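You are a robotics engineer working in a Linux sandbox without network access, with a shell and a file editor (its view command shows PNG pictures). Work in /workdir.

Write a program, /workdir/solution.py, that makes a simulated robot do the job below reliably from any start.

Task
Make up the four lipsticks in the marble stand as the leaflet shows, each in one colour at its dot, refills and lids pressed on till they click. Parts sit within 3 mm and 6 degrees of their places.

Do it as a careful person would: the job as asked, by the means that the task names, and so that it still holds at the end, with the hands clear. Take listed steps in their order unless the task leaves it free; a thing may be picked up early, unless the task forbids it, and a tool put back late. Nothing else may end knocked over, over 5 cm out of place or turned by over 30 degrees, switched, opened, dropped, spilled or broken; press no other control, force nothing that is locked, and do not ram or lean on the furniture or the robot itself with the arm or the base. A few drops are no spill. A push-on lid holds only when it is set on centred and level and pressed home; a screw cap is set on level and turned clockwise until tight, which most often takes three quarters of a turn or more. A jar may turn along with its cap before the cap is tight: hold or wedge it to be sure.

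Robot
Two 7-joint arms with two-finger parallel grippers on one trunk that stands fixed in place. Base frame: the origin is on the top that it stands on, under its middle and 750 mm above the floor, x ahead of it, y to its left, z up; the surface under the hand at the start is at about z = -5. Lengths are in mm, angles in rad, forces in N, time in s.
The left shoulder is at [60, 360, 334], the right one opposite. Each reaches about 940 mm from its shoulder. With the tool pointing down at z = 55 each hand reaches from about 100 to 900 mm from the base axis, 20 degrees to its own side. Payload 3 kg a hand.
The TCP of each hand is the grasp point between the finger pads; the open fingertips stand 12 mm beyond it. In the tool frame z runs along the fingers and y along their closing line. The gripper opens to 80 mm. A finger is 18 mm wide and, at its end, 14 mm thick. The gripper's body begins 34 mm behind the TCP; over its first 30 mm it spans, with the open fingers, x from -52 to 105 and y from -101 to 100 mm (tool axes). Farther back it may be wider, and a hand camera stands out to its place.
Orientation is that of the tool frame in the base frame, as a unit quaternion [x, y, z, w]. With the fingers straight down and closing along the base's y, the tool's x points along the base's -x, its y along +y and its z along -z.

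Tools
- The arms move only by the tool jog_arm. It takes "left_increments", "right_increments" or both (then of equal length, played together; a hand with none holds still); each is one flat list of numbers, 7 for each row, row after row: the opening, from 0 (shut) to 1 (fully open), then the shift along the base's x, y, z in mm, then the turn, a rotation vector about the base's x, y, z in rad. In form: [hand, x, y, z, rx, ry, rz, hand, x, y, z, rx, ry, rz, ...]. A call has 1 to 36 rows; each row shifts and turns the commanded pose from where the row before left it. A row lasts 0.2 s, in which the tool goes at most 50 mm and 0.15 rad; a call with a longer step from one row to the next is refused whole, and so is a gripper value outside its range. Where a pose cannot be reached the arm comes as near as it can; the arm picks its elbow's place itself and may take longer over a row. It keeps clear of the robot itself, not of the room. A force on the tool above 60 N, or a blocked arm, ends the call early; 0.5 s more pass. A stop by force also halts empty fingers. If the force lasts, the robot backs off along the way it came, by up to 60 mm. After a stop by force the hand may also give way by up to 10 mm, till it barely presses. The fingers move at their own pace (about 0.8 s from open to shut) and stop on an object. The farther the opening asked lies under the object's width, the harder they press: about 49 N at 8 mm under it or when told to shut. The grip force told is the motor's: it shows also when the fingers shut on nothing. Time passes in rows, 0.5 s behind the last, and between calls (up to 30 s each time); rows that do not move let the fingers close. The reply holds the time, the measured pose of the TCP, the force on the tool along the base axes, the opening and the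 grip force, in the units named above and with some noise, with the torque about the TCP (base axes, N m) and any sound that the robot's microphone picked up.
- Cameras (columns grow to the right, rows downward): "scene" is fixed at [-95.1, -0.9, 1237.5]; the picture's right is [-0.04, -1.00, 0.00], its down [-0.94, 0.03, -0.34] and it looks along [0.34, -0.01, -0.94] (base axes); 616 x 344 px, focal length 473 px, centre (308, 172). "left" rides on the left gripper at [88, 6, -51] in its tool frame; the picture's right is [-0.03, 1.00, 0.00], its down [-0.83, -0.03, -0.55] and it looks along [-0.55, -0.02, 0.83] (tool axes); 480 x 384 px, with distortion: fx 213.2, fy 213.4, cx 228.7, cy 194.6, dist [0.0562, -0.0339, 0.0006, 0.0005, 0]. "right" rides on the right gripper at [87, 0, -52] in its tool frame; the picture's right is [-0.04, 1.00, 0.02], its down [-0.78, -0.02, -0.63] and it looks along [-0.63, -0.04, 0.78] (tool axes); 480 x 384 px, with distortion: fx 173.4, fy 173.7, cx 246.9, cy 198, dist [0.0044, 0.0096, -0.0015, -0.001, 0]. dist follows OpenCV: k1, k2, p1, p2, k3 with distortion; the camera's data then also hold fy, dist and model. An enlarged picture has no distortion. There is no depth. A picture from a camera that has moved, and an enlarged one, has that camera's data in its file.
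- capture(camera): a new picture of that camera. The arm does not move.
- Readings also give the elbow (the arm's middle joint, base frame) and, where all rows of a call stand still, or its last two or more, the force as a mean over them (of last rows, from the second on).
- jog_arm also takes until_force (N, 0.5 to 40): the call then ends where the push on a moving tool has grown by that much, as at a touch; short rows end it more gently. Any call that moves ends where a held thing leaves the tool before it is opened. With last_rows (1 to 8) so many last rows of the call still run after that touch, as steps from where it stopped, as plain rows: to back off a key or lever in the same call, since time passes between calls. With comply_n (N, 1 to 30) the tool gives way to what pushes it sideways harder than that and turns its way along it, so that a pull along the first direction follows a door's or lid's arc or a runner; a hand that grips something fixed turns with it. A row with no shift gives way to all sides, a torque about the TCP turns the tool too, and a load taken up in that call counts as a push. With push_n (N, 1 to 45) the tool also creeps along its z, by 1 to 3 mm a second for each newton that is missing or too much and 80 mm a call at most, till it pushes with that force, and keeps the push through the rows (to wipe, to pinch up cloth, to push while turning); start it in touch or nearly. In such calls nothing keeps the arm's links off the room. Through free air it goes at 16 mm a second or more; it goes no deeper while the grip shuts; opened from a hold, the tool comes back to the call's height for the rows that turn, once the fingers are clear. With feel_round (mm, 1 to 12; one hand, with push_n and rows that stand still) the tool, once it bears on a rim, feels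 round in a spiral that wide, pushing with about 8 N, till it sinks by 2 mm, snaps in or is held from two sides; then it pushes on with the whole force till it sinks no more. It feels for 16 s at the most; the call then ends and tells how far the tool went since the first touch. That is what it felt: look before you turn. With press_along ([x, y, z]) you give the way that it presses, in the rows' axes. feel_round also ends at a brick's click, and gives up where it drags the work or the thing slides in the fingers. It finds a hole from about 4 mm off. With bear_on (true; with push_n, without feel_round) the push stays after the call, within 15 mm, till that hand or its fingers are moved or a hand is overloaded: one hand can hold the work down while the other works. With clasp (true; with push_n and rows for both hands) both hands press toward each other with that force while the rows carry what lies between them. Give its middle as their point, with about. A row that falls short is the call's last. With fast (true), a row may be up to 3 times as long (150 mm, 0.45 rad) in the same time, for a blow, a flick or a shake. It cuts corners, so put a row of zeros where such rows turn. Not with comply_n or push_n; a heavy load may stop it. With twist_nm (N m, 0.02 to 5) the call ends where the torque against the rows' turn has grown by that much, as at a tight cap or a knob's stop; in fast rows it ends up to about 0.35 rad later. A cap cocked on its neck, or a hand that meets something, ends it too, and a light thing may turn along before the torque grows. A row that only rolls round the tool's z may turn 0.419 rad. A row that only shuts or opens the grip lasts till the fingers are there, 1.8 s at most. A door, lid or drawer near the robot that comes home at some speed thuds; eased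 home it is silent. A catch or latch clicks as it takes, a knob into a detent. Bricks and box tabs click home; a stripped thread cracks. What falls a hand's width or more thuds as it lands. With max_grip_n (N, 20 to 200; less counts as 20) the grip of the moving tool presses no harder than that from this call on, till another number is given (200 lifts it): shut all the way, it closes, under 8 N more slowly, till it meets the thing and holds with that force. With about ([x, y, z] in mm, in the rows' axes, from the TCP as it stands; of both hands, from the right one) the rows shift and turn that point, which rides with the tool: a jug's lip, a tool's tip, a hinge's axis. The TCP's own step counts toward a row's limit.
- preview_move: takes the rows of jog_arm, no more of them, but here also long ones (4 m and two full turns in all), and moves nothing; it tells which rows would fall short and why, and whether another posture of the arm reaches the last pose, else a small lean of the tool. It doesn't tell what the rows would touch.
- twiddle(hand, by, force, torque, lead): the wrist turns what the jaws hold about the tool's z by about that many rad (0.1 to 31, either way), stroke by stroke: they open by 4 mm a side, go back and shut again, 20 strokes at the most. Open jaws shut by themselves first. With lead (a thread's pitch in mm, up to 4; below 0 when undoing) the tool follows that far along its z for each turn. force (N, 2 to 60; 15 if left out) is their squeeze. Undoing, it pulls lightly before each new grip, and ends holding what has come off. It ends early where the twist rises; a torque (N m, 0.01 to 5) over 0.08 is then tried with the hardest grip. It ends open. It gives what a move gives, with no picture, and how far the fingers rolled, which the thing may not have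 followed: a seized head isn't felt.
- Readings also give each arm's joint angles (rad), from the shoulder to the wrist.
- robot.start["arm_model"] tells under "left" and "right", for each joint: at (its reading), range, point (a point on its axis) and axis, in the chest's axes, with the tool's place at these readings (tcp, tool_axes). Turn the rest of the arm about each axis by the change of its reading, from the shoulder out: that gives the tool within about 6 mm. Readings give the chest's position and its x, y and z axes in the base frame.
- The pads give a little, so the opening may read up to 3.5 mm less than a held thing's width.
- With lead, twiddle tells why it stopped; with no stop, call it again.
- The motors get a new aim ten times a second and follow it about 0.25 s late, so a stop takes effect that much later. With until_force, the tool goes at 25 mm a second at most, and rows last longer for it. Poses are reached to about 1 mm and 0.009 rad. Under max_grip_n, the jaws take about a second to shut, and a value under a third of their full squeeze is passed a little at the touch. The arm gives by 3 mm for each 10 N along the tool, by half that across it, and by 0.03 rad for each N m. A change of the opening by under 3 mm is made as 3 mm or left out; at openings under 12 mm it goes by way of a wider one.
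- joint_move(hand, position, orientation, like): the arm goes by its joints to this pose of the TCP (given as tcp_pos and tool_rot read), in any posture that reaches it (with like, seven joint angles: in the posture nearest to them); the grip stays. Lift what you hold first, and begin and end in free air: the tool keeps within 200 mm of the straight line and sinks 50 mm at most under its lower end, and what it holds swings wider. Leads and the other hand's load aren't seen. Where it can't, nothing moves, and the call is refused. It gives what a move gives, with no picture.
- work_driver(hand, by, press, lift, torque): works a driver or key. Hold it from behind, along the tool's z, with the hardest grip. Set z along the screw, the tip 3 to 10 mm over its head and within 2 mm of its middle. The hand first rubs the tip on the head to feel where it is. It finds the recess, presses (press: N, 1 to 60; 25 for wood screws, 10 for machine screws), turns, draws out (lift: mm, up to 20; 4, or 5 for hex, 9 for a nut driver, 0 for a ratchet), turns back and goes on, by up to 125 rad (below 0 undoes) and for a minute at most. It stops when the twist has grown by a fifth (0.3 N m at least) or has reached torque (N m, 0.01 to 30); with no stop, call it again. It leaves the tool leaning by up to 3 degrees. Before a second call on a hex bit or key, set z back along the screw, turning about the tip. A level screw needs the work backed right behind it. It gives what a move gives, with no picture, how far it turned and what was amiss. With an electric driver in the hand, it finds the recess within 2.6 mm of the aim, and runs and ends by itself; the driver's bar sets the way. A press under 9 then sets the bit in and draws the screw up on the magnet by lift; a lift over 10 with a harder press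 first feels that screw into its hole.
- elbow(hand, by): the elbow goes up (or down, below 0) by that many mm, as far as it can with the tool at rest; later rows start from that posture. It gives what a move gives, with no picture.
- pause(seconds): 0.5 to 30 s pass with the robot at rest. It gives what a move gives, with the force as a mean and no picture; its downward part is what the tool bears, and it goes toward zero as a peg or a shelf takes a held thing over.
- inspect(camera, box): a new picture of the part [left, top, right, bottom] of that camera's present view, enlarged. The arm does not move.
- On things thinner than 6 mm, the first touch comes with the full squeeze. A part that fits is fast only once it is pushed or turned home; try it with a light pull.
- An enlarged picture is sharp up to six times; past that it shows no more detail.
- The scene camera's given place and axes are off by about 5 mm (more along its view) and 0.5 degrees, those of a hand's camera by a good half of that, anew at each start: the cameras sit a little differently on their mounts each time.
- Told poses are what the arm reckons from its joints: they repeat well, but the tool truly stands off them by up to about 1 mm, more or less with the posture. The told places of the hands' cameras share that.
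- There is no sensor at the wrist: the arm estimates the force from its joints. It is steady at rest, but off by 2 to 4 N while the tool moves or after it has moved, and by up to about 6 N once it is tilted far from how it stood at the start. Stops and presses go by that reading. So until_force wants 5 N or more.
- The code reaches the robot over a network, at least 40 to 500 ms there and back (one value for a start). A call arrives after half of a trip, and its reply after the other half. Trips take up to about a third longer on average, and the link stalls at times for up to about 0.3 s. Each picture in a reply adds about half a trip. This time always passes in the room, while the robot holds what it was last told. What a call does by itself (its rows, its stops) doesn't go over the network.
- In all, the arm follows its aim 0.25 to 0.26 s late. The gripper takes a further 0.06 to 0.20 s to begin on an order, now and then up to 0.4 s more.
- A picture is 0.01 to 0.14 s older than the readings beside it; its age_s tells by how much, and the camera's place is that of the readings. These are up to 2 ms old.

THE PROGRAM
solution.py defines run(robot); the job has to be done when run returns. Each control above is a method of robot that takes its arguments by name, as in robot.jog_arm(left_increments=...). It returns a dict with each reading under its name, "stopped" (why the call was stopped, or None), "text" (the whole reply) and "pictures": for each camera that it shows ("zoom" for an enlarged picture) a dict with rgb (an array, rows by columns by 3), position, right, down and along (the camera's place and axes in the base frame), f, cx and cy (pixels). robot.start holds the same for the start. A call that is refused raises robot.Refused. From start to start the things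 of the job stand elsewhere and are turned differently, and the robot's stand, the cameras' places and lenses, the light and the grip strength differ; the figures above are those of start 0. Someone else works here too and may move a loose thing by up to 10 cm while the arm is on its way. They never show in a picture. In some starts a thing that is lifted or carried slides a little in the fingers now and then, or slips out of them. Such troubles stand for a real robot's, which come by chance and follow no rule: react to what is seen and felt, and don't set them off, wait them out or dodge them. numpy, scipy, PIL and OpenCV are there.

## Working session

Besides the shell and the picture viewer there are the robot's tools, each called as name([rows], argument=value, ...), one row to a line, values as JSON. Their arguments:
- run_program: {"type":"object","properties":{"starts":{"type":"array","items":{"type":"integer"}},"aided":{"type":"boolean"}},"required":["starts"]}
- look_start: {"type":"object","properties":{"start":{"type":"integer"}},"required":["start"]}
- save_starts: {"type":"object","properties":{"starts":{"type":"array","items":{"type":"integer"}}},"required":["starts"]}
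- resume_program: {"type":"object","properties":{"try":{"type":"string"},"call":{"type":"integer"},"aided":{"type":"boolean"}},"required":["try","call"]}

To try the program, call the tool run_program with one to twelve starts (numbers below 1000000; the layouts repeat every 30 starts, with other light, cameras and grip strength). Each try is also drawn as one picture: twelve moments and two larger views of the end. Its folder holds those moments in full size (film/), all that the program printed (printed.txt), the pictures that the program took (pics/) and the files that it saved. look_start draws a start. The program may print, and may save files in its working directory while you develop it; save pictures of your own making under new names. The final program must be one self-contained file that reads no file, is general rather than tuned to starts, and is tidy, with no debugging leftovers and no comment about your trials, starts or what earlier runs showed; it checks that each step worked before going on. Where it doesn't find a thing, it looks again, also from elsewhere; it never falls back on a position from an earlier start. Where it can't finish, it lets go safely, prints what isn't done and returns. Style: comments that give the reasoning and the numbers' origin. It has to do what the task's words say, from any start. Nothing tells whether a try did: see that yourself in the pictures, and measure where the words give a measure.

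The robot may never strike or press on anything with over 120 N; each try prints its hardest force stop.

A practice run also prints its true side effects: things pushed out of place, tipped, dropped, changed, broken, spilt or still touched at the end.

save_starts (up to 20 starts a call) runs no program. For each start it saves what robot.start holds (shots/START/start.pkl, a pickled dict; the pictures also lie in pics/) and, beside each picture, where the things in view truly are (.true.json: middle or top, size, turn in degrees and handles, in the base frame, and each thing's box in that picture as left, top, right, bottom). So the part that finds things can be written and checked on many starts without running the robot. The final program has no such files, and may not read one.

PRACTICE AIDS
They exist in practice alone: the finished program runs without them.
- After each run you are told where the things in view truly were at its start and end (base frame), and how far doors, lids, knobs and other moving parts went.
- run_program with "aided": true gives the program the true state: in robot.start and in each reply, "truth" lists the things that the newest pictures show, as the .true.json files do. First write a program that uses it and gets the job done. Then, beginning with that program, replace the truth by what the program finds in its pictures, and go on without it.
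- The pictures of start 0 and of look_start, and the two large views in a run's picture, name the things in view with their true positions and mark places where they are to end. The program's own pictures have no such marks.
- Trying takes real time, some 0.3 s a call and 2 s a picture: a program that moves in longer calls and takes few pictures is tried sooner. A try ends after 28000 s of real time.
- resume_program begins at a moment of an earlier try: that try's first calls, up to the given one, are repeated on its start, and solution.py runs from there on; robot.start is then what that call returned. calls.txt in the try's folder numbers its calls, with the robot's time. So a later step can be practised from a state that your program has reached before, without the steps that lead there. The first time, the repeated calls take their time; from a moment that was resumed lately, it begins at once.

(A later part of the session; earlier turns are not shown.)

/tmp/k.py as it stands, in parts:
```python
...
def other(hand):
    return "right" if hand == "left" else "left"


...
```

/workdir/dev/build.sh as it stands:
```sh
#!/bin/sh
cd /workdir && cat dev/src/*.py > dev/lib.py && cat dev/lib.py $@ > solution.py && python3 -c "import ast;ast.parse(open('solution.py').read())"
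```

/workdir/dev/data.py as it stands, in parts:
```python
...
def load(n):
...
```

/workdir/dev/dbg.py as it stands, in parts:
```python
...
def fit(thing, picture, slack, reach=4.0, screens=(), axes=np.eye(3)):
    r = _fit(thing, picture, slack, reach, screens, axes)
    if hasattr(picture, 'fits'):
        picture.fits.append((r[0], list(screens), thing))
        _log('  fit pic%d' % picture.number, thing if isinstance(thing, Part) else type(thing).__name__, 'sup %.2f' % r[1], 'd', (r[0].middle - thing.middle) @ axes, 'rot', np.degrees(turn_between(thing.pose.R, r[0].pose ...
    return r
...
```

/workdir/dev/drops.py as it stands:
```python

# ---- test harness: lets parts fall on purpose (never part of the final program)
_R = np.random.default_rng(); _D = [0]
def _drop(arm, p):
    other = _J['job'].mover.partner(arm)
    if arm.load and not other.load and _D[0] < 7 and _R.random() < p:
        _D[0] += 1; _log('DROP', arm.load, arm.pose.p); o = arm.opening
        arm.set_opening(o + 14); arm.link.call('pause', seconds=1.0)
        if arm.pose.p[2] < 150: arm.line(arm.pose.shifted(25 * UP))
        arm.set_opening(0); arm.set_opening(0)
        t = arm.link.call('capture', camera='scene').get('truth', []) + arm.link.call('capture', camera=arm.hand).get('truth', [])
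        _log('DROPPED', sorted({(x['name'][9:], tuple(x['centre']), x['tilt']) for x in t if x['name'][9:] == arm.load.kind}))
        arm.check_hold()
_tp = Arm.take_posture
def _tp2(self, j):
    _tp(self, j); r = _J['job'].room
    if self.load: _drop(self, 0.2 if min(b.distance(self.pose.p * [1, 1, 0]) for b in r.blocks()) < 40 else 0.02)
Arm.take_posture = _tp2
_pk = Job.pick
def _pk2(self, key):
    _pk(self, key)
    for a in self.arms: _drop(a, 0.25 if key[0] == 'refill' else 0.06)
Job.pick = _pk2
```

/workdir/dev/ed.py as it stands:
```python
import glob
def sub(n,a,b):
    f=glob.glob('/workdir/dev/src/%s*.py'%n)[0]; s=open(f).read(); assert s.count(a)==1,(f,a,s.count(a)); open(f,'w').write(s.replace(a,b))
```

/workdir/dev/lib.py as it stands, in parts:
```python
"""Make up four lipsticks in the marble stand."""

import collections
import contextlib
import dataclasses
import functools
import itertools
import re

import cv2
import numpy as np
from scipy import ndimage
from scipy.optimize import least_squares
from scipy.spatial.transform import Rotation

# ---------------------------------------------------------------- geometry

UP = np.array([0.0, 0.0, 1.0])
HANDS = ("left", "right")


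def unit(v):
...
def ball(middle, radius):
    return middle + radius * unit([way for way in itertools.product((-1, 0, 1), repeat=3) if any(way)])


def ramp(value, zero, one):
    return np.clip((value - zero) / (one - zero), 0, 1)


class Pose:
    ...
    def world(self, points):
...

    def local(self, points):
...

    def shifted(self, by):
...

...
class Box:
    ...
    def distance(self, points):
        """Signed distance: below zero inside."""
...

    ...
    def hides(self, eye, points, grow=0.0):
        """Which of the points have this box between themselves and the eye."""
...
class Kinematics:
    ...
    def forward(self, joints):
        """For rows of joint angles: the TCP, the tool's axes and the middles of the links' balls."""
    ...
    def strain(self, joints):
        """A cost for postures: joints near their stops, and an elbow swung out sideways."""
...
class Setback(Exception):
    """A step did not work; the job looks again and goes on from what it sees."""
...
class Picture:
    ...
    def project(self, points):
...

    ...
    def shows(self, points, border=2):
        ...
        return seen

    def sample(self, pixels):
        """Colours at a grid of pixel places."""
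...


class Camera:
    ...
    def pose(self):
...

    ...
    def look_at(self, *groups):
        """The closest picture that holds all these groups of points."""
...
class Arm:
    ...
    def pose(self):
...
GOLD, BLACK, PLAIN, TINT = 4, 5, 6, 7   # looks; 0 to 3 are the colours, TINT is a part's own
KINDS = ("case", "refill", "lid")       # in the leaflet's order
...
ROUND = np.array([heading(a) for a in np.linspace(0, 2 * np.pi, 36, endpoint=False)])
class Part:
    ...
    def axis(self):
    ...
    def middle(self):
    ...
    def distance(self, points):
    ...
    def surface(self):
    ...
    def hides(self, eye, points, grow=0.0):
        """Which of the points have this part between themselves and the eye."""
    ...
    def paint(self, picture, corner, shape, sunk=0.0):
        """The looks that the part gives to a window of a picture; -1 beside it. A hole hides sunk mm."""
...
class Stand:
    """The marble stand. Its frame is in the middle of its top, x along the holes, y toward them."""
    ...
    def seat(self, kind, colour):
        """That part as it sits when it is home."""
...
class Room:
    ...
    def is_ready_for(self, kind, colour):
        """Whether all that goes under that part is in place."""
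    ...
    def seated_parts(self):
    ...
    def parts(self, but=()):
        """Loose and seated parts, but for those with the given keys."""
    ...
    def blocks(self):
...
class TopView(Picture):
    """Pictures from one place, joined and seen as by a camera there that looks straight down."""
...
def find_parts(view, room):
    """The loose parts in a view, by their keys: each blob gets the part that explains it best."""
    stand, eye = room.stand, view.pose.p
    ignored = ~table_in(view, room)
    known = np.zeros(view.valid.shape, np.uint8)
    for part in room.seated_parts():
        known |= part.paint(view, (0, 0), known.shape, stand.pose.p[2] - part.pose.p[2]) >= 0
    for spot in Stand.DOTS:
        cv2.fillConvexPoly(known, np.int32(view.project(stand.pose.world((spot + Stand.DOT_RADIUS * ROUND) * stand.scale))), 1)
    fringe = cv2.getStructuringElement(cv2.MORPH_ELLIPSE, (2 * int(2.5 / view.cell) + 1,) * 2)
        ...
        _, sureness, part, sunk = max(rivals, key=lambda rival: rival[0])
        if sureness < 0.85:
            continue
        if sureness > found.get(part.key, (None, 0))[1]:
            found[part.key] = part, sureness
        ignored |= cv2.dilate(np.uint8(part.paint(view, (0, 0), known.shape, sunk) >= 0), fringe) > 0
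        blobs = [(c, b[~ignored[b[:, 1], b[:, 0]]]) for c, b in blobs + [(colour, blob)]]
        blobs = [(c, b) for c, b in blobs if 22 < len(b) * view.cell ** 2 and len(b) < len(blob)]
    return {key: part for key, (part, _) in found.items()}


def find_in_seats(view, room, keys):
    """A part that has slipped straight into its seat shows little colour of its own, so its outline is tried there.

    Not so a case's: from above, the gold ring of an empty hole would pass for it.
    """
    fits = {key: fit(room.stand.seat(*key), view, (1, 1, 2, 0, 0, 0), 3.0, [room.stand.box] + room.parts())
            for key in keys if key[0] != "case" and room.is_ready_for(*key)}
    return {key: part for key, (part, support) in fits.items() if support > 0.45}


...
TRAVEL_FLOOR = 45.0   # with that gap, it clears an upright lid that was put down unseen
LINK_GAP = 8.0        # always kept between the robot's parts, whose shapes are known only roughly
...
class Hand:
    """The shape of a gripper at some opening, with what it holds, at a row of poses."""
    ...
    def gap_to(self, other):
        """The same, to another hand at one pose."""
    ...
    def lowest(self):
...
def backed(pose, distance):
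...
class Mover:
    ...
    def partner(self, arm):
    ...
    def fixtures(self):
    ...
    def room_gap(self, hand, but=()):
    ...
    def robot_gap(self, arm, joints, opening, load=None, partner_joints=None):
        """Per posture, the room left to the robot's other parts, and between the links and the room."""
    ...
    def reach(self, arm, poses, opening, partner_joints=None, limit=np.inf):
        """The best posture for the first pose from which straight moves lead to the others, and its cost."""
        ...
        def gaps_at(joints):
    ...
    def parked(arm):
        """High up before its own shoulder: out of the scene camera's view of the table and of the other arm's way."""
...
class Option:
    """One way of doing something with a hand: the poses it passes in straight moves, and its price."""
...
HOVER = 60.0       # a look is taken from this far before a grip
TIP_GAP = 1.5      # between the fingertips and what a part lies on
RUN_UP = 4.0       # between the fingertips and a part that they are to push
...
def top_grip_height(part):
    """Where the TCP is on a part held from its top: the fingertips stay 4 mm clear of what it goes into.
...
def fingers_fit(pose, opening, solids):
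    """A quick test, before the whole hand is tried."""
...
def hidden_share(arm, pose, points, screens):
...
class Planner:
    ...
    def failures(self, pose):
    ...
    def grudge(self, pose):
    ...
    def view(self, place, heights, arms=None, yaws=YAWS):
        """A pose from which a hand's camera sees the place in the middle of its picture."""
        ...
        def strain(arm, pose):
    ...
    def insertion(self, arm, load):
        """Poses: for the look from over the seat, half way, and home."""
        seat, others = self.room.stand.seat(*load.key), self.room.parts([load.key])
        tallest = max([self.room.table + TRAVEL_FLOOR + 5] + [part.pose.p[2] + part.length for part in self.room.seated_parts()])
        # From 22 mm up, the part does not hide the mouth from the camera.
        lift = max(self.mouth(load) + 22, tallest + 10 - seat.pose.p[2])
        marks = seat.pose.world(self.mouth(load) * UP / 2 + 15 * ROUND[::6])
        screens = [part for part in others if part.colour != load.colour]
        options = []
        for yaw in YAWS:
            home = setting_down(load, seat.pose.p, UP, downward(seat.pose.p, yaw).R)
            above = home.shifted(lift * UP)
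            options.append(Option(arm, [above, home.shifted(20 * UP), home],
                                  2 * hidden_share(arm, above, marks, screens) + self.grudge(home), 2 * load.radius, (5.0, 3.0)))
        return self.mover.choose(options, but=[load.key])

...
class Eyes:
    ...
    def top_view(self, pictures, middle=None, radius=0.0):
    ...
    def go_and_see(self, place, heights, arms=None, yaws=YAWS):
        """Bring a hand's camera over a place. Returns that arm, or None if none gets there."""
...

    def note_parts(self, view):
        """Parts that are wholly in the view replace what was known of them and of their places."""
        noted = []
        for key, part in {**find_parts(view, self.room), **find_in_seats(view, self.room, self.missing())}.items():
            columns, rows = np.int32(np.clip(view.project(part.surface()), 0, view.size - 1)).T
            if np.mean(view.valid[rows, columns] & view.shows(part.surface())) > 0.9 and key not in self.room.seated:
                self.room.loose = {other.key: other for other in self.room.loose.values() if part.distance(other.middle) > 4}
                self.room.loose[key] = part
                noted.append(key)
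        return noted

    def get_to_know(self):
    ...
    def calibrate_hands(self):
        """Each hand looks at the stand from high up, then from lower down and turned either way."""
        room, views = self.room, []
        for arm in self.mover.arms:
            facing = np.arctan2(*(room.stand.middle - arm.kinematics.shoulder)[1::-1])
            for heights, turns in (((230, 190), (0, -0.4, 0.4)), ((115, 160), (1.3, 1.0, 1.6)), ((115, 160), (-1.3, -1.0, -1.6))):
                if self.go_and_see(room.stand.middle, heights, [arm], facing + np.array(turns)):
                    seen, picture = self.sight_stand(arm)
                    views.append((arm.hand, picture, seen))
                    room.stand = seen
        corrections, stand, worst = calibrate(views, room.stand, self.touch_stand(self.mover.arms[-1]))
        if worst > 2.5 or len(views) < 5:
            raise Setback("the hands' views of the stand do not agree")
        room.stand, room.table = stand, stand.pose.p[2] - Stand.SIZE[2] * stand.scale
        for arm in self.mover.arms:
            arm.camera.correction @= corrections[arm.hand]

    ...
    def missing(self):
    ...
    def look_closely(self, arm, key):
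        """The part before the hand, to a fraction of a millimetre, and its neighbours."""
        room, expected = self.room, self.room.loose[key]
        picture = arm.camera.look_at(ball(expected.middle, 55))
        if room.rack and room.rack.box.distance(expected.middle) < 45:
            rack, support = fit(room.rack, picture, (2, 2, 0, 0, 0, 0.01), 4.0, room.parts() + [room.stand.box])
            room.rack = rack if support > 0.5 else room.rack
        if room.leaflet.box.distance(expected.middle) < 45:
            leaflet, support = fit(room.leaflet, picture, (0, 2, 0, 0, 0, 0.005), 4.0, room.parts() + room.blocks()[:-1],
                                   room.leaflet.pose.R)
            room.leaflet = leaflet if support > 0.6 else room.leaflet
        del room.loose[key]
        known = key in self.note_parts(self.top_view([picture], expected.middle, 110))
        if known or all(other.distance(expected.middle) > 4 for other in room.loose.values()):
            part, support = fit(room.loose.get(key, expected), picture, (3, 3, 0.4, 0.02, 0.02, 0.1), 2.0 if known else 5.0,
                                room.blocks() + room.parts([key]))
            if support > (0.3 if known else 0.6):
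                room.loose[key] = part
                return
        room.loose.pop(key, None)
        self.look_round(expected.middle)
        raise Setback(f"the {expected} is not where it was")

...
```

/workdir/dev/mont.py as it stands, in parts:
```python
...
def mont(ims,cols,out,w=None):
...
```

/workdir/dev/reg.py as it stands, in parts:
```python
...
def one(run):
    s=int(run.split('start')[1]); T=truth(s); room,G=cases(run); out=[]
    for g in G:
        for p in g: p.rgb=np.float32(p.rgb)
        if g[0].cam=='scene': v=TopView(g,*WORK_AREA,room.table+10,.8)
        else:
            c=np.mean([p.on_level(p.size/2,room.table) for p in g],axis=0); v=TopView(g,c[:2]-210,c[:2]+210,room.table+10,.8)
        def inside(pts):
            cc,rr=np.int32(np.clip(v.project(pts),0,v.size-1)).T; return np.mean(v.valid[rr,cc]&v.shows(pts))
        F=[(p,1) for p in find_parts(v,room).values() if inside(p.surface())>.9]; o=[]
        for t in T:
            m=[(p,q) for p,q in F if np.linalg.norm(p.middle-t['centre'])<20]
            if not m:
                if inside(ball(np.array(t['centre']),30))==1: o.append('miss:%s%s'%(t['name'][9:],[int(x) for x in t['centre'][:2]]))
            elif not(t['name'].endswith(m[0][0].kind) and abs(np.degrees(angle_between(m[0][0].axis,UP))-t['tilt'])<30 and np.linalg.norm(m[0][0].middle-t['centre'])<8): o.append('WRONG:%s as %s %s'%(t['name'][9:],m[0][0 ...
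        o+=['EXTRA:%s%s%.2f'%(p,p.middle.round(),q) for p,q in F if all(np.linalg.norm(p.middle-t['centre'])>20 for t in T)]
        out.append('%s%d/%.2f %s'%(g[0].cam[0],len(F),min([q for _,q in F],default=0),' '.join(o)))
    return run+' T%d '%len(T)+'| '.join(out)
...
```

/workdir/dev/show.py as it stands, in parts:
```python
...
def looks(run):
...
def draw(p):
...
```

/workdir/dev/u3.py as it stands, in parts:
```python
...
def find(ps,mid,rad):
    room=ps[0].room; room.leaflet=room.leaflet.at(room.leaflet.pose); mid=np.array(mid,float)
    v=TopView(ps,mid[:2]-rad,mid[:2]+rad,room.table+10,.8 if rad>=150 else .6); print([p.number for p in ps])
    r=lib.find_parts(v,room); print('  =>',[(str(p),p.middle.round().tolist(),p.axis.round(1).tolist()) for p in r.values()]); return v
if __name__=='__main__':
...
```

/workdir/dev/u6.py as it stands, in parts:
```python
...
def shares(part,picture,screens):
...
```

```bash
cd /workdir/dev; python3 - <<'E'
from u6 import *
P=looks('041_start3'); ims=[]
for p in P:
    if len(p.fits)>1 and isinstance(p.fits[0][0],Part) and any(isinstance(t,Stand) for t,_,_ in p.fits) and p.fits[0][0].colour in (0,2):
        t=p.fits[0][0]; mask=cv2.erode(np.uint8(t.paint(p,(0,0),p.rgb.shape[:2])==TINT),np.ones((5,5)))>0
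        hsv=cv2.cvtColor(p.rgb[mask][:,None],cv2.COLOR_RGB2HSV)[:,0]; hsv[:,0]=(hsv[:,0]-180)%360+180; print(p.number,p.cam,t,np.median(hsv,axis=0).round(2)); ims.append(draw(p))
mont(ims[:4],4,'a.png',1400)
E
```

```text
37 right red case [365.83   0.7  106.  ]
41 left pink case [343.85   0.44 114.  ]
46 left red refill [364.9    0.79  65.  ]
56 left pink refill [346.25   0.48  89.  ]
70 left pink lid [336.39   0.44 133.  ]
75 right red lid [357.     0.66  91.  ]
```

View /workdir/dev/a.png

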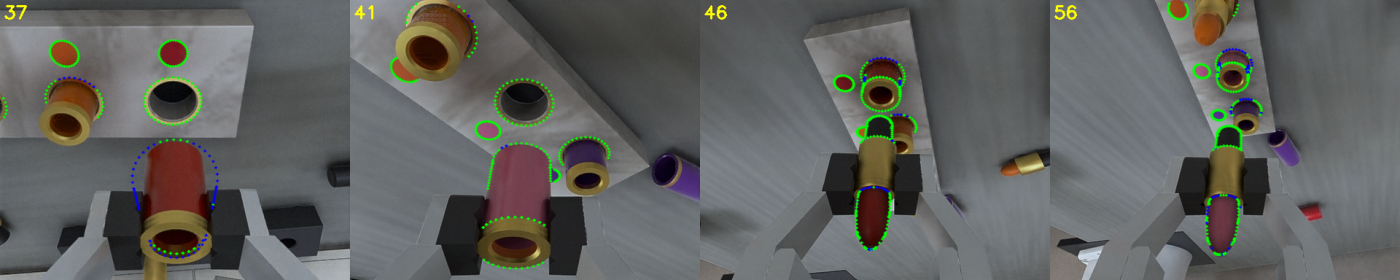

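```bash
cd /workdir/dev; cat > u7.py <<'E'
from u6 import *
def one(run):
    out=[]
    for p in looks(run):
        F=[f for f in p.fits if isinstance(f[0],Part)]
        if len(F)==1 and not any(isinstance(t,Stand) for t,_,_ in p.fits) and F[0][0].middle[2]<40 and p.cam!='scene':
            t=F[0][0]; sh=shares(t,p,None)
            if sh.sum()>.2: out.append((round(sh[t.colour]/sh.sum(),2),round(sh[t.colour],2),str(t),run,p.number,'close'))
        elif not p.fits and p.room.stand and len(p.room.loose)+len(p.room.seated)>=10 and p.number>16:
            for t in p.room.loose.values():
                if p.shows(t.surface()).all() and not any(b.hides(p.pose.p,t.surface()).any() for b in p.room.blocks()+p.room.parts([t.key])):
                    try: sh=shares(t,p,None)
                    except Exception: continue
                    if sh.sum()>.4: out.append((round(sh[t.colour]/sh.sum(),2),round(sh[t.colour],2),str(t),run,p.number,'scene' if p.cam=='scene' else 'round'))
    return out
if __name__=='__main__':
    from multiprocessing import Pool
    runs=[os.path.basename(os.path.dirname(f)) for r in ('023','028','035','038','041') for f in glob.glob('/workdir/runs/%s_*/looks.pkl'%r)]
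    with Pool(2) as p: R=sum(p.map(one,runs),[])
    for k in ('close','round','scene'):
        Q=sorted(r for r in R if r[-1]==k); print(k,len(Q)); [print('  ',*r) for r in Q[:6]]
E
python3 u7.py
```

```text
close 450
   0.0 0.0 orange lid 028_start15 136 close
   0.45 0.45 pink refill 041_start12 62 close
   0.53 0.53 pink refill 028_start12 46 close
   0.56 0.52 red lid 035_start23 54 close
   0.6 0.6 red case 041_start3 36 close
   0.65 0.64 pink case 041_start3 40 close
round 106
   0.12 0.12 red case 041_start12 31 round
   0.15 0.15 red case 028_start12 21 round
   0.76 0.48 orange case 023_start27 44 round
   0.81 0.6 orange case 023_start27 21 round
   0.88 0.78 pink lid 028_start11 24 round
   0.93 0.93 orange case 035_start21 22 round
scene 390
   0.55 0.55 orange case 035_start21 36 scene
   0.58 0.58 orange case 035_start21 35 scene
   0.67 0.67 orange case 035_start21 18 scene
   0.81 0.81 orange case 035_start25 18 scene
   0.87 0.87 orange case 028_start15 18 scene
   0.87 0.87 orange case 028_start17 18 scene
```

```bash
cd /workdir/dev; python3 - <<'E'
from ed import sub
sub('80','''    def note_parts(self, view):
        """Parts that are wholly in the view replace what was known of them and of their places."""
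        noted = []
        for key, part in {**find_parts(view, self.room), **find_in_seats(view, self.room, self.missing())}.items():
            columns, rows = np.int32(np.clip(view.project(part.surface()), 0, view.size - 1)).T
            if np.mean(view.valid[rows, columns] & view.shows(part.surface())) > 0.9 and key not in self.room.seated:
                self.room.loose = {other.key: other for other in self.room.loose.values() if part.distance(other.middle) > 4}
                self.room.loose[key] = part
                noted.append(key)
        return noted
''','''    def note_parts(self, view, familiar=()):
        """Parts that are wholly in the view replace what was known of them and of their places.

        In a hand's shadow the hues drift, so a part found in the place of a familiar one keeps that one's colour.
        """
        room, noted = self.room, []
        for part in find_parts(view, room) + find_in_seats(view, room, self.missing()):
            part.colour = next((old.colour for old in familiar if old.kind == part.kind and old.distance(part.middle) < 0),
                               part.colour)
            columns, rows = np.int32(np.clip(view.project(part.surface()), 0, view.size - 1)).T
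            if np.mean(view.valid[rows, columns] & view.shows(part.surface())) > 0.9 and part.key not in room.seated:
                room.loose = {other.key: other for other in room.loose.values() if part.distance(other.middle) > 4}
                room.loose[part.key] = part
                noted.append(part.key)
        return noted
''')
sub('80','''self.note_parts(self.top_view([picture], expected.middle, 110))''','''self.note_parts(self.top_view([picture], expected.middle, 110), [expected, *room.loose.values()])''')
sub('60','''    """The loose parts in a view, by their keys: each blob''','''    """The loose parts in a view: each blob''')
sub('60','''    return {key: part for key, (part, _) in found.items()}''','''    return [part for part, _ in found.values()]''')
sub('60','''    fits = {key: fit(room.stand.seat(*key), view, (1, 1, 2, 0, 0, 0), 3.0, [room.stand.box] + room.parts())
            for key in keys if key[0] != "case" and room.is_ready_for(*key)}
    return {key: part for key, (part, support) in fits.items() if support > 0.45}''','''    fits = [fit(room.stand.seat(*key), view, (1, 1, 2, 0, 0, 0), 3.0, [room.stand.box] + room.parts())
            for key in keys if key[0] != "case" and room.is_ready_for(*key)]
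    return [part for part, support in fits if support > 0.45]''')
E
./build.sh dev/dbg.py; sed -i 's/find_parts(v,room).values()/find_parts(v,room)/' reg.py; sed -i 's/for p in r.values()/for p in r/' u3.py
python3 - <<'E'
from u3 import *
P=looks('041_start12'); ims=[]
for i,k in ((31,('case',0)),(62,('refill',2))):
    p=P[i]; t=p.room.loose[k]; print(t.middle); v=find([p],t.middle[:2],70); ims+= [bgr(v.rgb), bgr(255*v.like[...,[0,1,2]])]
mont([cv2.resize(i,(300,300)) for i in ims],4,'a.png',1200)
E
```

```text
[429.27  43.65  10.85]
[31]
  blob pink 669
      pink case [430.  43.  11.] [0. 0. 1.] rel 1.00 share 0.89 sup 0.59
  blob red 667
      red case [457. 106.  11.] [0. 0. 1.] rel 1.00 share 1.08 sup 0.66
  blob red 635
      red refill [418. -26.   2.] [0.3 0.9 0. ] rel 1.00 share 0.71 sup 0.70
  blob pink 554
      pink refill [478.  40.   2.] [0.5 0.9 0. ] rel 1.00 share 0.93 sup 0.69
  => [('pink case', [430.0, 42.0, 11.0], [0.0, 0.0, 1.0]), ('red case', [457.0, 106.0, 11.0], [0.0, 0.0, 1.0]), ('red refill', [418.0, -26.0, 2.0], [0.3, 1.0, 0.0]), ('pink refill', [479.0, 40.0, 2.0], [0.4, 0.9, 0.0])]
[479.22  41.03   2.03]
[62]
  blob red 311
      red refill [479.  41.   2.] [0.3 0.9 0. ] rel 1.00 share 0.80 sup 0.74
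  => [('red refill', [479.0, 41.0, 2.0], [0.4, 0.9, 0.0])]
```

View /workdir/dev/a.png

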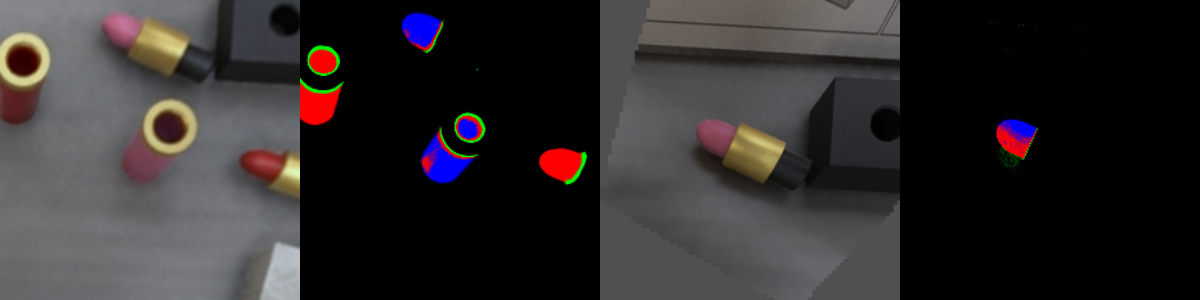

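```bash
cd /workdir/dev; python3 - <<'E'
import ast,re,collections
src=open('lib.py').read(); T=ast.parse(src)
loads=collections.Counter()
for n in ast.walk(T):
    if isinstance(n,ast.Name) and isinstance(n.ctx,ast.Load): loads[n.id]+=1
    if isinstance(n,ast.Attribute) and isinstance(n.ctx,ast.Load): loads[n.attr]+=1
for n in ast.walk(T):
    if isinstance(n,(ast.FunctionDef,ast.ClassDef)) and not loads[n.name] and not n.name.startswith('__'): print('def',n.name)
    if isinstance(n,ast.Attribute) and isinstance(n.ctx,ast.Store) and not loads[n.attr]: print('attr',n.attr,n.lineno)
    if isinstance(n,ast.Name) and isinstance(n.ctx,ast.Store) and not loads[n.id] and n.id!='_': print('name',n.id,n.lineno)
    if isinstance(n,ast.FunctionDef):
        L={x.id for x in ast.walk(n) if isinstance(x,ast.Name) and isinstance(x.ctx,ast.Load)}
        S={x.id for x in ast.walk(n) if isinstance(x,ast.Name) and isinstance(x.ctx,ast.Store)}|{a.arg for a in n.args.args}
        u=S-L-{'_','self','cls'}
        if u: print('local',n.name,u)
L=src.splitlines(); print(len(L),[(w,sum(len(l)>w for l in L)) for w in (100,110,120,125)])
for i,l in enumerate(L):
    if len(l)>120: print(i+1,len(l),l.strip()[:200])
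E
sed -n '/^def calibrate/,$p' src/50*; head -5 src/50*; python3 -m black --version; python3 -m pyflakes --version
```

```text
def run
2198 [(100, 229), (110, 106), (120, 27), (125, 12)]
339 123 seen = np.vstack([picture.sample(picture.project(places[None]))[0][picture.shows(places)] for picture in pictures])
654 122 sides = [np.linspace(a, b, int(np.linalg.norm(b - a) / 3))[1:-1] for a, b in zip(hull, np.roll(hull, -1, axis=0))]
862 125 self.table_light = cv2.resize(ndimage.percentile_filter(self.value[::stride, ::stride], 45, 21), (columns, rows)) + 1
1036 127 cv2.fillConvexPoly(known, np.int32(view.project(stand.pose.world((spot + Stand.DOT_RADIUS * ROUND) * stand.scale))), 1)
1173 121 place, axis, (others,) = partner.kinematics.forward(partner.joints if partner_joints is None else partner_joints)
1207 130 gaps = [self.room_gap(hand), self.robot_gap(arm, joints, arm.opening, arm.load) + LINK_GAP / 2, hand.lowest() - floor]
1213 122 gaps, points = gaps_at(np.vstack([tight, np.linspace(start, end, int(np.abs(end - start).max() / 0.06) + 3)]))
1215 128 needed = [gaps[k] - 1.5 + 0.04 * np.linalg.norm(points - points[k], axis=-1).max(axis=1) for k in range(len(tight))]
1238 126 aim = self.chance.dirichlet((1, 1, 1)) @ [*ends, self.parked(arm)] + self.chance.normal(0, 0.3 + attempt / 600, 7)
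1294 126 option.posture, effort = self.reach(option.arm, option.poses, option.opening, rests[option.arm], best_cost - cost)
1355 127 return load.axis[2] < -0.85 and load.pose.local(np.zeros(3))[2] > top_grip_height(load) - (4, 4, 9)[KINDS.index(load.kind)]
1435 124 place = rear - ((tips @ way).max() + RUN_UP) * way - (tips @ side).mean() * side + (TIP_GAP - tips[:, 2].min()) * UP
1488 122 if fingers_fit(grip.pose, grip.span + 2 * grip.plays[-1], neighbours) and self.failures(grip.pose) < 2
1498 126 solids = [solid for solid in self.mover.fixtures() + self.room.parts([part.key]) if solid.distance(part.middle) < 220]
1512 123 poses = [backed(start, HOVER), *(start.shifted(step * way) for step in np.linspace(0, length + RUN_UP, 5))]
1551 122 meetings += [(cost + strain(taker, backed(pose @ grip, HOVER / 2)) - abs(grip.R[1, 0]), pose, pose @ grip)
1575 129 tallest = max([self.room.table + TRAVEL_FLOOR + 5] + [part.pose.p[2] + part.length for part in self.room.seated_parts()])
1585 129 2 * hidden_share(arm, above, marks, screens) + self.grudge(home), 2 * load.radius, (5.0, 3.0)))
1594 123 costs = 6 * ramp(free, 75, 35) + np.linalg.norm(spots - arm.pose.p, axis=1) / 300 + 2 * ramp(spots[:, 0], 300, 150)
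1643 126 return TopView(pictures, middle[:2] - radius, middle[:2] + radius, self.room.table + 10, 0.6 if radius < 150 else 0.8)
1675 123 part.colour = next((old.colour for old in familiar if old.kind == part.kind and old.distance(part.middle) < 0),
1694 127 if not (room.stand and room.leaflet and room.rack) and self.go_and_see(np.array([400.0, 0, 0]), [400], [arm], [0]):
1722 130 for heights, turns in (((230, 190), (0, -0.4, 0.4)), ((115, 160), (1.3, 1.0, 1.6)), ((115, 160), (-1.3, -1.0, -1.6))):
1803 121 leaflet, support = fit(room.leaflet, picture, (0, 2, 0, 0, 0, 0.005), 4.0, room.parts() + room.blocks()[:-1],
1809 124 part, support = fit(room.loose.get(key, expected), picture, (3, 3, 0.4, 0.02, 0.02, 0.1), 2.0 if known else 5.0,
1887 121 picture = arm.camera.look_at(ball(room.stand.seat("case", key[1]).middle, 48), ball(seat.middle, 36))
1988 122 gap = Hand(taker, grip.p, grip.R, taker.opening).gap_to(Hand(giver, giver.pose.p, giver.pose.R, giver.opening))[0]
def calibrate(views, stand, top):
    """Corrections for the hand cameras, the stand at its true scale, and the worst miss in mm.

    views holds (hand, picture, the stand as fitted in it), taken with the hands at several
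    heights and turns; top is the height of the stand's top, as touched.
    """
    def unpack(x):
        corrections = {hand: Pose(v[:3], turn(v[3:])) for hand, v in zip(HANDS, x[4:].reshape(2, 6))}
        pose = Pose([*(stand.pose.p[:2] + x[:2]), top], turn(UP * x[2]) @ stand.pose.R)
        return corrections, Stand(pose, stand.scale + x[3], stand.colours)

    def misses(x):
        corrections, true = unpack(x)
        # A hand camera is told to about 3 mm and 0.3 degrees, and the arm is true to about 0.5 mm.
        rows = [(x[4:].reshape(4, 3) / [[3.0], [0.005], [3.0], [0.005]]).ravel()]
        for hand, picture, seen in views:
            holes = Stand.HOLES[picture.shows(seen.pose.world(Stand.HOLES * seen.scale), 40)]
            before_lens = picture.pose.local(seen.pose.world(holes * seen.scale)) * true.scale / seen.scale
            places = (picture.pose @ corrections[hand]).world(before_lens)
            rows.append((places - true.pose.world(holes * true.scale)).ravel() / 0.5)
        return np.concatenate(rows)

    result = least_squares(misses, np.zeros(16), loss="soft_l1", f_scale=2.0, x_scale="jac")
    return *unpack(result.x), 0.5 * np.abs(result.fun[12:]).max(initial=0)


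def scene_correction(told, seen, stand):
    """The correction of the scene camera's pose that puts the stand it saw where the stand is."""
    marks = np.vstack([Stand.HOLES, Stand.DOTS])
    rays = unit(told.local(seen.pose.world(marks * seen.scale)))

    def misses(x):
        before_lens = (told @ Pose(x[:3], turn(x[3:]))).local(stand.pose.world(marks * stand.scale))
        # It is told to about 5 mm, more along its view, and 0.5 degrees.
        return np.concatenate([np.cross(before_lens, rays).ravel() / 0.3, x / [5, 5, 10, 0.009, 0.009, 0.009]])

    x = least_squares(misses, np.zeros(6), x_scale="jac").x
    return Pose(x[:3], turn(x[3:]))


# ---------------------------------------------------- fitting things to edges
python3.13: No module named black
python3.13: No module named pyflakes
```

```bash
cd /workdir/dev; cp -r src src_before_tidy; python3 - <<'E'
from ed import sub
sub('00','''"""Make up four lipsticks in the marble stand."""
''','''"""Make up four lipsticks in the marble stand.

The leaflet's steps: a case into each hole, by the colour of its dot; a refill into each case; a lid
onto each refill. Refills and lids are pressed until they are heard to click.

The fits are within a millimetre, which is less than the errors of the cameras' told poses. So the
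hands first look at the stand from several sides and touch it once. That gives the set's scale, the
table's height and a correction for each camera. The scene camera then finds the things, and the
hands search for what it cannot make out.

Each part is fitted to a close picture before it is gripped. One that does not stand upright is
taken by its foot and passed to the other hand, which holds it by its top. Over the stand, the part
and its seat are measured in one picture; it is lowered by feel, pressed, and looked at in its place.

A step that does not work raises a Setback. The job then looks again and goes on from what it sees;
so it also deals with things that were moved and with parts that slip.

Lengths are in mm, angles in rad and forces in N, in the base frame unless it says otherwise. Costs
only rank choices: an easy move has less than 1, an awkward one about 5, and a last resort over 10.
"""
''')
sub('30','''        seen = np.vstack([picture.sample(picture.project(places[None]))[0][picture.shows(places)] for picture in pictures])
''','''        seen = np.vstack([picture.sample(picture.project(places[None]))[0][picture.shows(places)]
                          for picture in pictures])
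''')
sub('40','''        sides = [np.linspace(a, b, int(np.linalg.norm(b - a) / 3))[1:-1] for a, b in zip(hull, np.roll(hull, -1, axis=0))]
''','''        sides = [np.linspace(a, b, int(np.linalg.norm(b - a) / 3))[1:-1]
                 for a, b in zip(hull, np.roll(hull, -1, axis=0))]
''')
sub('60','''        self.table_light = cv2.resize(ndimage.percentile_filter(self.value[::stride, ::stride], 45, 21), (columns, rows)) + 1
''','''        usual = ndimage.percentile_filter(self.value[::stride, ::stride], 45, 21)   # most of any 210 mm is table
        self.table_light = cv2.resize(usual, (columns, rows)) + 1
''')
sub('60','''        cv2.fillConvexPoly(known, np.int32(view.project(stand.pose.world((spot + Stand.DOT_RADIUS * ROUND) * stand.scale))), 1)
''','''        rim = stand.pose.world((spot + Stand.DOT_RADIUS * ROUND) * stand.scale)
        cv2.fillConvexPoly(known, np.int32(view.project(rim)), 1)
''')
sub('70','''        place, axis, (others,) = partner.kinematics.forward(partner.joints if partner_joints is None else partner_joints)
''','''        partner_joints = partner.joints if partner_joints is None else partner_joints
        place, axis, (others,) = partner.kinematics.forward(partner_joints)
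''')
sub('70','''            gaps = [self.room_gap(hand), self.robot_gap(arm, joints, arm.opening, arm.load) + LINK_GAP / 2, hand.lowest() - floor]
''','''            gaps = [self.room_gap(hand), hand.lowest() - floor,
                    self.robot_gap(arm, joints, arm.opening, arm.load) + LINK_GAP / 2]
''')
sub('70','''            gaps, points = gaps_at(np.vstack([tight, np.linspace(start, end, int(np.abs(end - start).max() / 0.06) + 3)]))
''','''            steps = np.linspace(start, end, int(np.abs(end - start).max() / 0.06) + 3)
            gaps, points = gaps_at(np.vstack([tight, steps]))
''')
sub('70','''            needed = [gaps[k] - 1.5 + 0.04 * np.linalg.norm(points - points[k], axis=-1).max(axis=1) for k in range(len(tight))]
''','''            needed = [gaps[k] - 1.5 + 0.04 * np.linalg.norm(points - points[k], axis=-1).max(axis=1)
                      for k in range(len(tight))]
''')
sub('70','''            aim = self.chance.dirichlet((1, 1, 1)) @ [*ends, self.parked(arm)] + self.chance.normal(0, 0.3 + attempt / 600, 7)
            aim = np.clip(aim, arm.kinematics.low + 0.1, arm.kinematics.high - 0.1)
''','''            between = self.chance.dirichlet((1, 1, 1)) @ [*ends, self.parked(arm)]
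            astray = self.chance.normal(0, 0.3 + attempt / 600, 7)
            aim = np.clip(between + astray, arm.kinematics.low + 0.1, arm.kinematics.high - 0.1)
''')
sub('70','''            option.posture, effort = self.reach(option.arm, option.poses, option.opening, rests[option.arm], best_cost - cost)
''','''            option.posture, effort = self.reach(option.arm, option.poses, option.opening, rests[option.arm],
                                                best_cost - cost)
''')
sub('75','''    return load.axis[2] < -0.85 and load.pose.local(np.zeros(3))[2] > top_grip_height(load) - (4, 4, 9)[KINDS.index(load.kind)]
''','''    spare = 9 if load.kind == "lid" else 4
    return load.axis[2] < -0.85 and load.pose.local(np.zeros(3))[2] > top_grip_height(load) - spare
''')
sub('75','''        place = rear - ((tips @ way).max() + RUN_UP) * way - (tips @ side).mean() * side + (TIP_GAP - tips[:, 2].min()) * UP
''','''        place = (rear - ((tips @ way).max() + RUN_UP) * way - (tips @ side).mean() * side
                 + (TIP_GAP - tips[:, 2].min()) * UP)
''')
sub('75','''                    if fingers_fit(grip.pose, grip.span + 2 * grip.plays[-1], neighbours) and self.failures(grip.pose) < 2
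''','''                    if fingers_fit(grip.pose, grip.span + 2 * grip.plays[-1], neighbours)
                    and self.failures(grip.pose) < 2
''')
sub('75','''        solids = [solid for solid in self.mover.fixtures() + self.room.parts([part.key]) if solid.distance(part.middle) < 220]
''','''        solids = [solid for solid in self.mover.fixtures() + self.room.parts([part.key])
                  if solid.distance(part.middle) < 220]
''')
sub('75','''                poses = [backed(start, HOVER), *(start.shifted(step * way) for step in np.linspace(0, length + RUN_UP, 5))]
''','''                poses = [backed(start, HOVER), *map(start.shifted, np.linspace(0, (length + RUN_UP) * way, 5))]
''')
sub('75','''                meetings += [(cost + strain(taker, backed(pose @ grip, HOVER / 2)) - abs(grip.R[1, 0]), pose, pose @ grip)
                             for grip in grips]
''','''                meetings += [(cost + strain(taker, backed(pose @ grip, HOVER / 2)) - abs(grip.R[1, 0]),
                              pose, pose @ grip) for grip in grips]
''')
sub('75','''        tallest = max([self.room.table + TRAVEL_FLOOR + 5] + [part.pose.p[2] + part.length for part in self.room.seated_parts()])
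''','''        tallest = max([self.room.table + TRAVEL_FLOOR + 5]
                      + [part.pose.p[2] + part.length for part in self.room.seated_parts()])
''')
sub('75','''            options.append(Option(arm, [above, home.shifted(20 * UP), home],
                                  2 * hidden_share(arm, above, marks, screens) + self.grudge(home), 2 * load.radius, (5.0, 3.0)))
''','''            cost = 2 * hidden_share(arm, above, marks, screens) + self.grudge(home)
            options.append(Option(arm, [above, home.shifted(20 * UP), home], cost, 2 * load.radius, (5.0, 3.0)))
''')
sub('75','''        costs = 6 * ramp(free, 75, 35) + np.linalg.norm(spots - arm.pose.p, axis=1) / 300 + 2 * ramp(spots[:, 0], 300, 150)
''','''        crowded, near_trunk = ramp(free, 75, 35), ramp(spots[:, 0], 300, 150)
        costs = 6 * crowded + 2 * near_trunk + np.linalg.norm(spots - arm.pose.p, axis=1) / 300
''')
sub('80','''        return TopView(pictures, middle[:2] - radius, middle[:2] + radius, self.room.table + 10, 0.6 if radius < 150 else 0.8)
''','''        cell = 0.6 if radius < 150 else 0.8
        return TopView(pictures, middle[:2] - radius, middle[:2] + radius, self.room.table + 10, cell)
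''')
sub('80','''            part.colour = next((old.colour for old in familiar if old.kind == part.kind and old.distance(part.middle) < 0),
                               part.colour)
''','''            for old in familiar:
                if old.kind == part.kind and old.distance(part.middle) < 0:
                    part.colour = old.colour
''')
sub('80','''            if not (room.stand and room.leaflet and room.rack) and self.go_and_see(np.array([400.0, 0, 0]), [400], [arm], [0]):
''','''            if len(room.blocks()) < 3 and self.go_and_see(np.array([400.0, 0, 0]), [400], [arm], [0]):
''')
sub('80','''        room, views = self.room, []
        for arm in self.mover.arms:
''','''        room, views = self.room, []
        looks = [((230, 190), (0, -0.4, 0.4)), ((115, 160), (1.3, 1.0, 1.6)), ((115, 160), (-1.3, -1.0, -1.6))]
        for arm in self.mover.arms:
''')
sub('80','''            for heights, turns in (((230, 190), (0, -0.4, 0.4)), ((115, 160), (1.3, 1.0, 1.6)), ((115, 160), (-1.3, -1.0, -1.6))):
''','''            for heights, turns in looks:
''')
sub('80','''            leaflet, support = fit(room.leaflet, picture, (0, 2, 0, 0, 0, 0.005), 4.0, room.parts() + room.blocks()[:-1],
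                                   room.leaflet.pose.R)
''','''            leaflet, support = fit(room.leaflet, picture, (0, 2, 0, 0, 0, 0.005), 4.0,
                                   room.parts() + room.blocks()[:-1], room.leaflet.pose.R)
''')
sub('80','''            part, support = fit(room.loose.get(key, expected), picture, (3, 3, 0.4, 0.02, 0.02, 0.1), 2.0 if known else 5.0,
                                room.blocks() + room.parts([key]))
''','''            part, support = fit(room.loose.get(key, expected), picture, (3, 3, 0.4, 0.02, 0.02, 0.1),
                                2.0 if known else 5.0, room.blocks() + room.parts([key]))
''')
sub('80','''                    picture = arm.camera.look_at(ball(room.stand.seat("case", key[1]).middle, 48), ball(seat.middle, 36))
''','''                    case = room.stand.seat("case", seat.colour)
                    picture = arm.camera.look_at(ball(case.middle, 48), ball(seat.middle, 36))
''')
sub('90','''        gap = Hand(taker, grip.p, grip.R, taker.opening).gap_to(Hand(giver, giver.pose.p, giver.pose.R, giver.opening))[0]
''','''        giving = Hand(giver, giver.pose.p, giver.pose.R, giver.opening)
        gap = Hand(taker, grip.p, grip.R, taker.opening).gap_to(giving)[0]
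''')
E
./build.sh dev/dbg.py; awk 'length>120' lib.py | wc -l; python3 -c "
import numpy as np; print(np.linspace(0, 10*np.array([1.,2,0]),5))"; sed -i 's/0.2 if min/0.3 if min/' drops.py; ./build.sh dev/dbg.py dev/drops.py
```

```text
0
[[ 0.   0.   0. ]
 [ 2.5  5.   0. ]
 [ 5.  10.   0. ]
 [ 7.5 15.   0. ]
 [10.  20.   0. ]]
```

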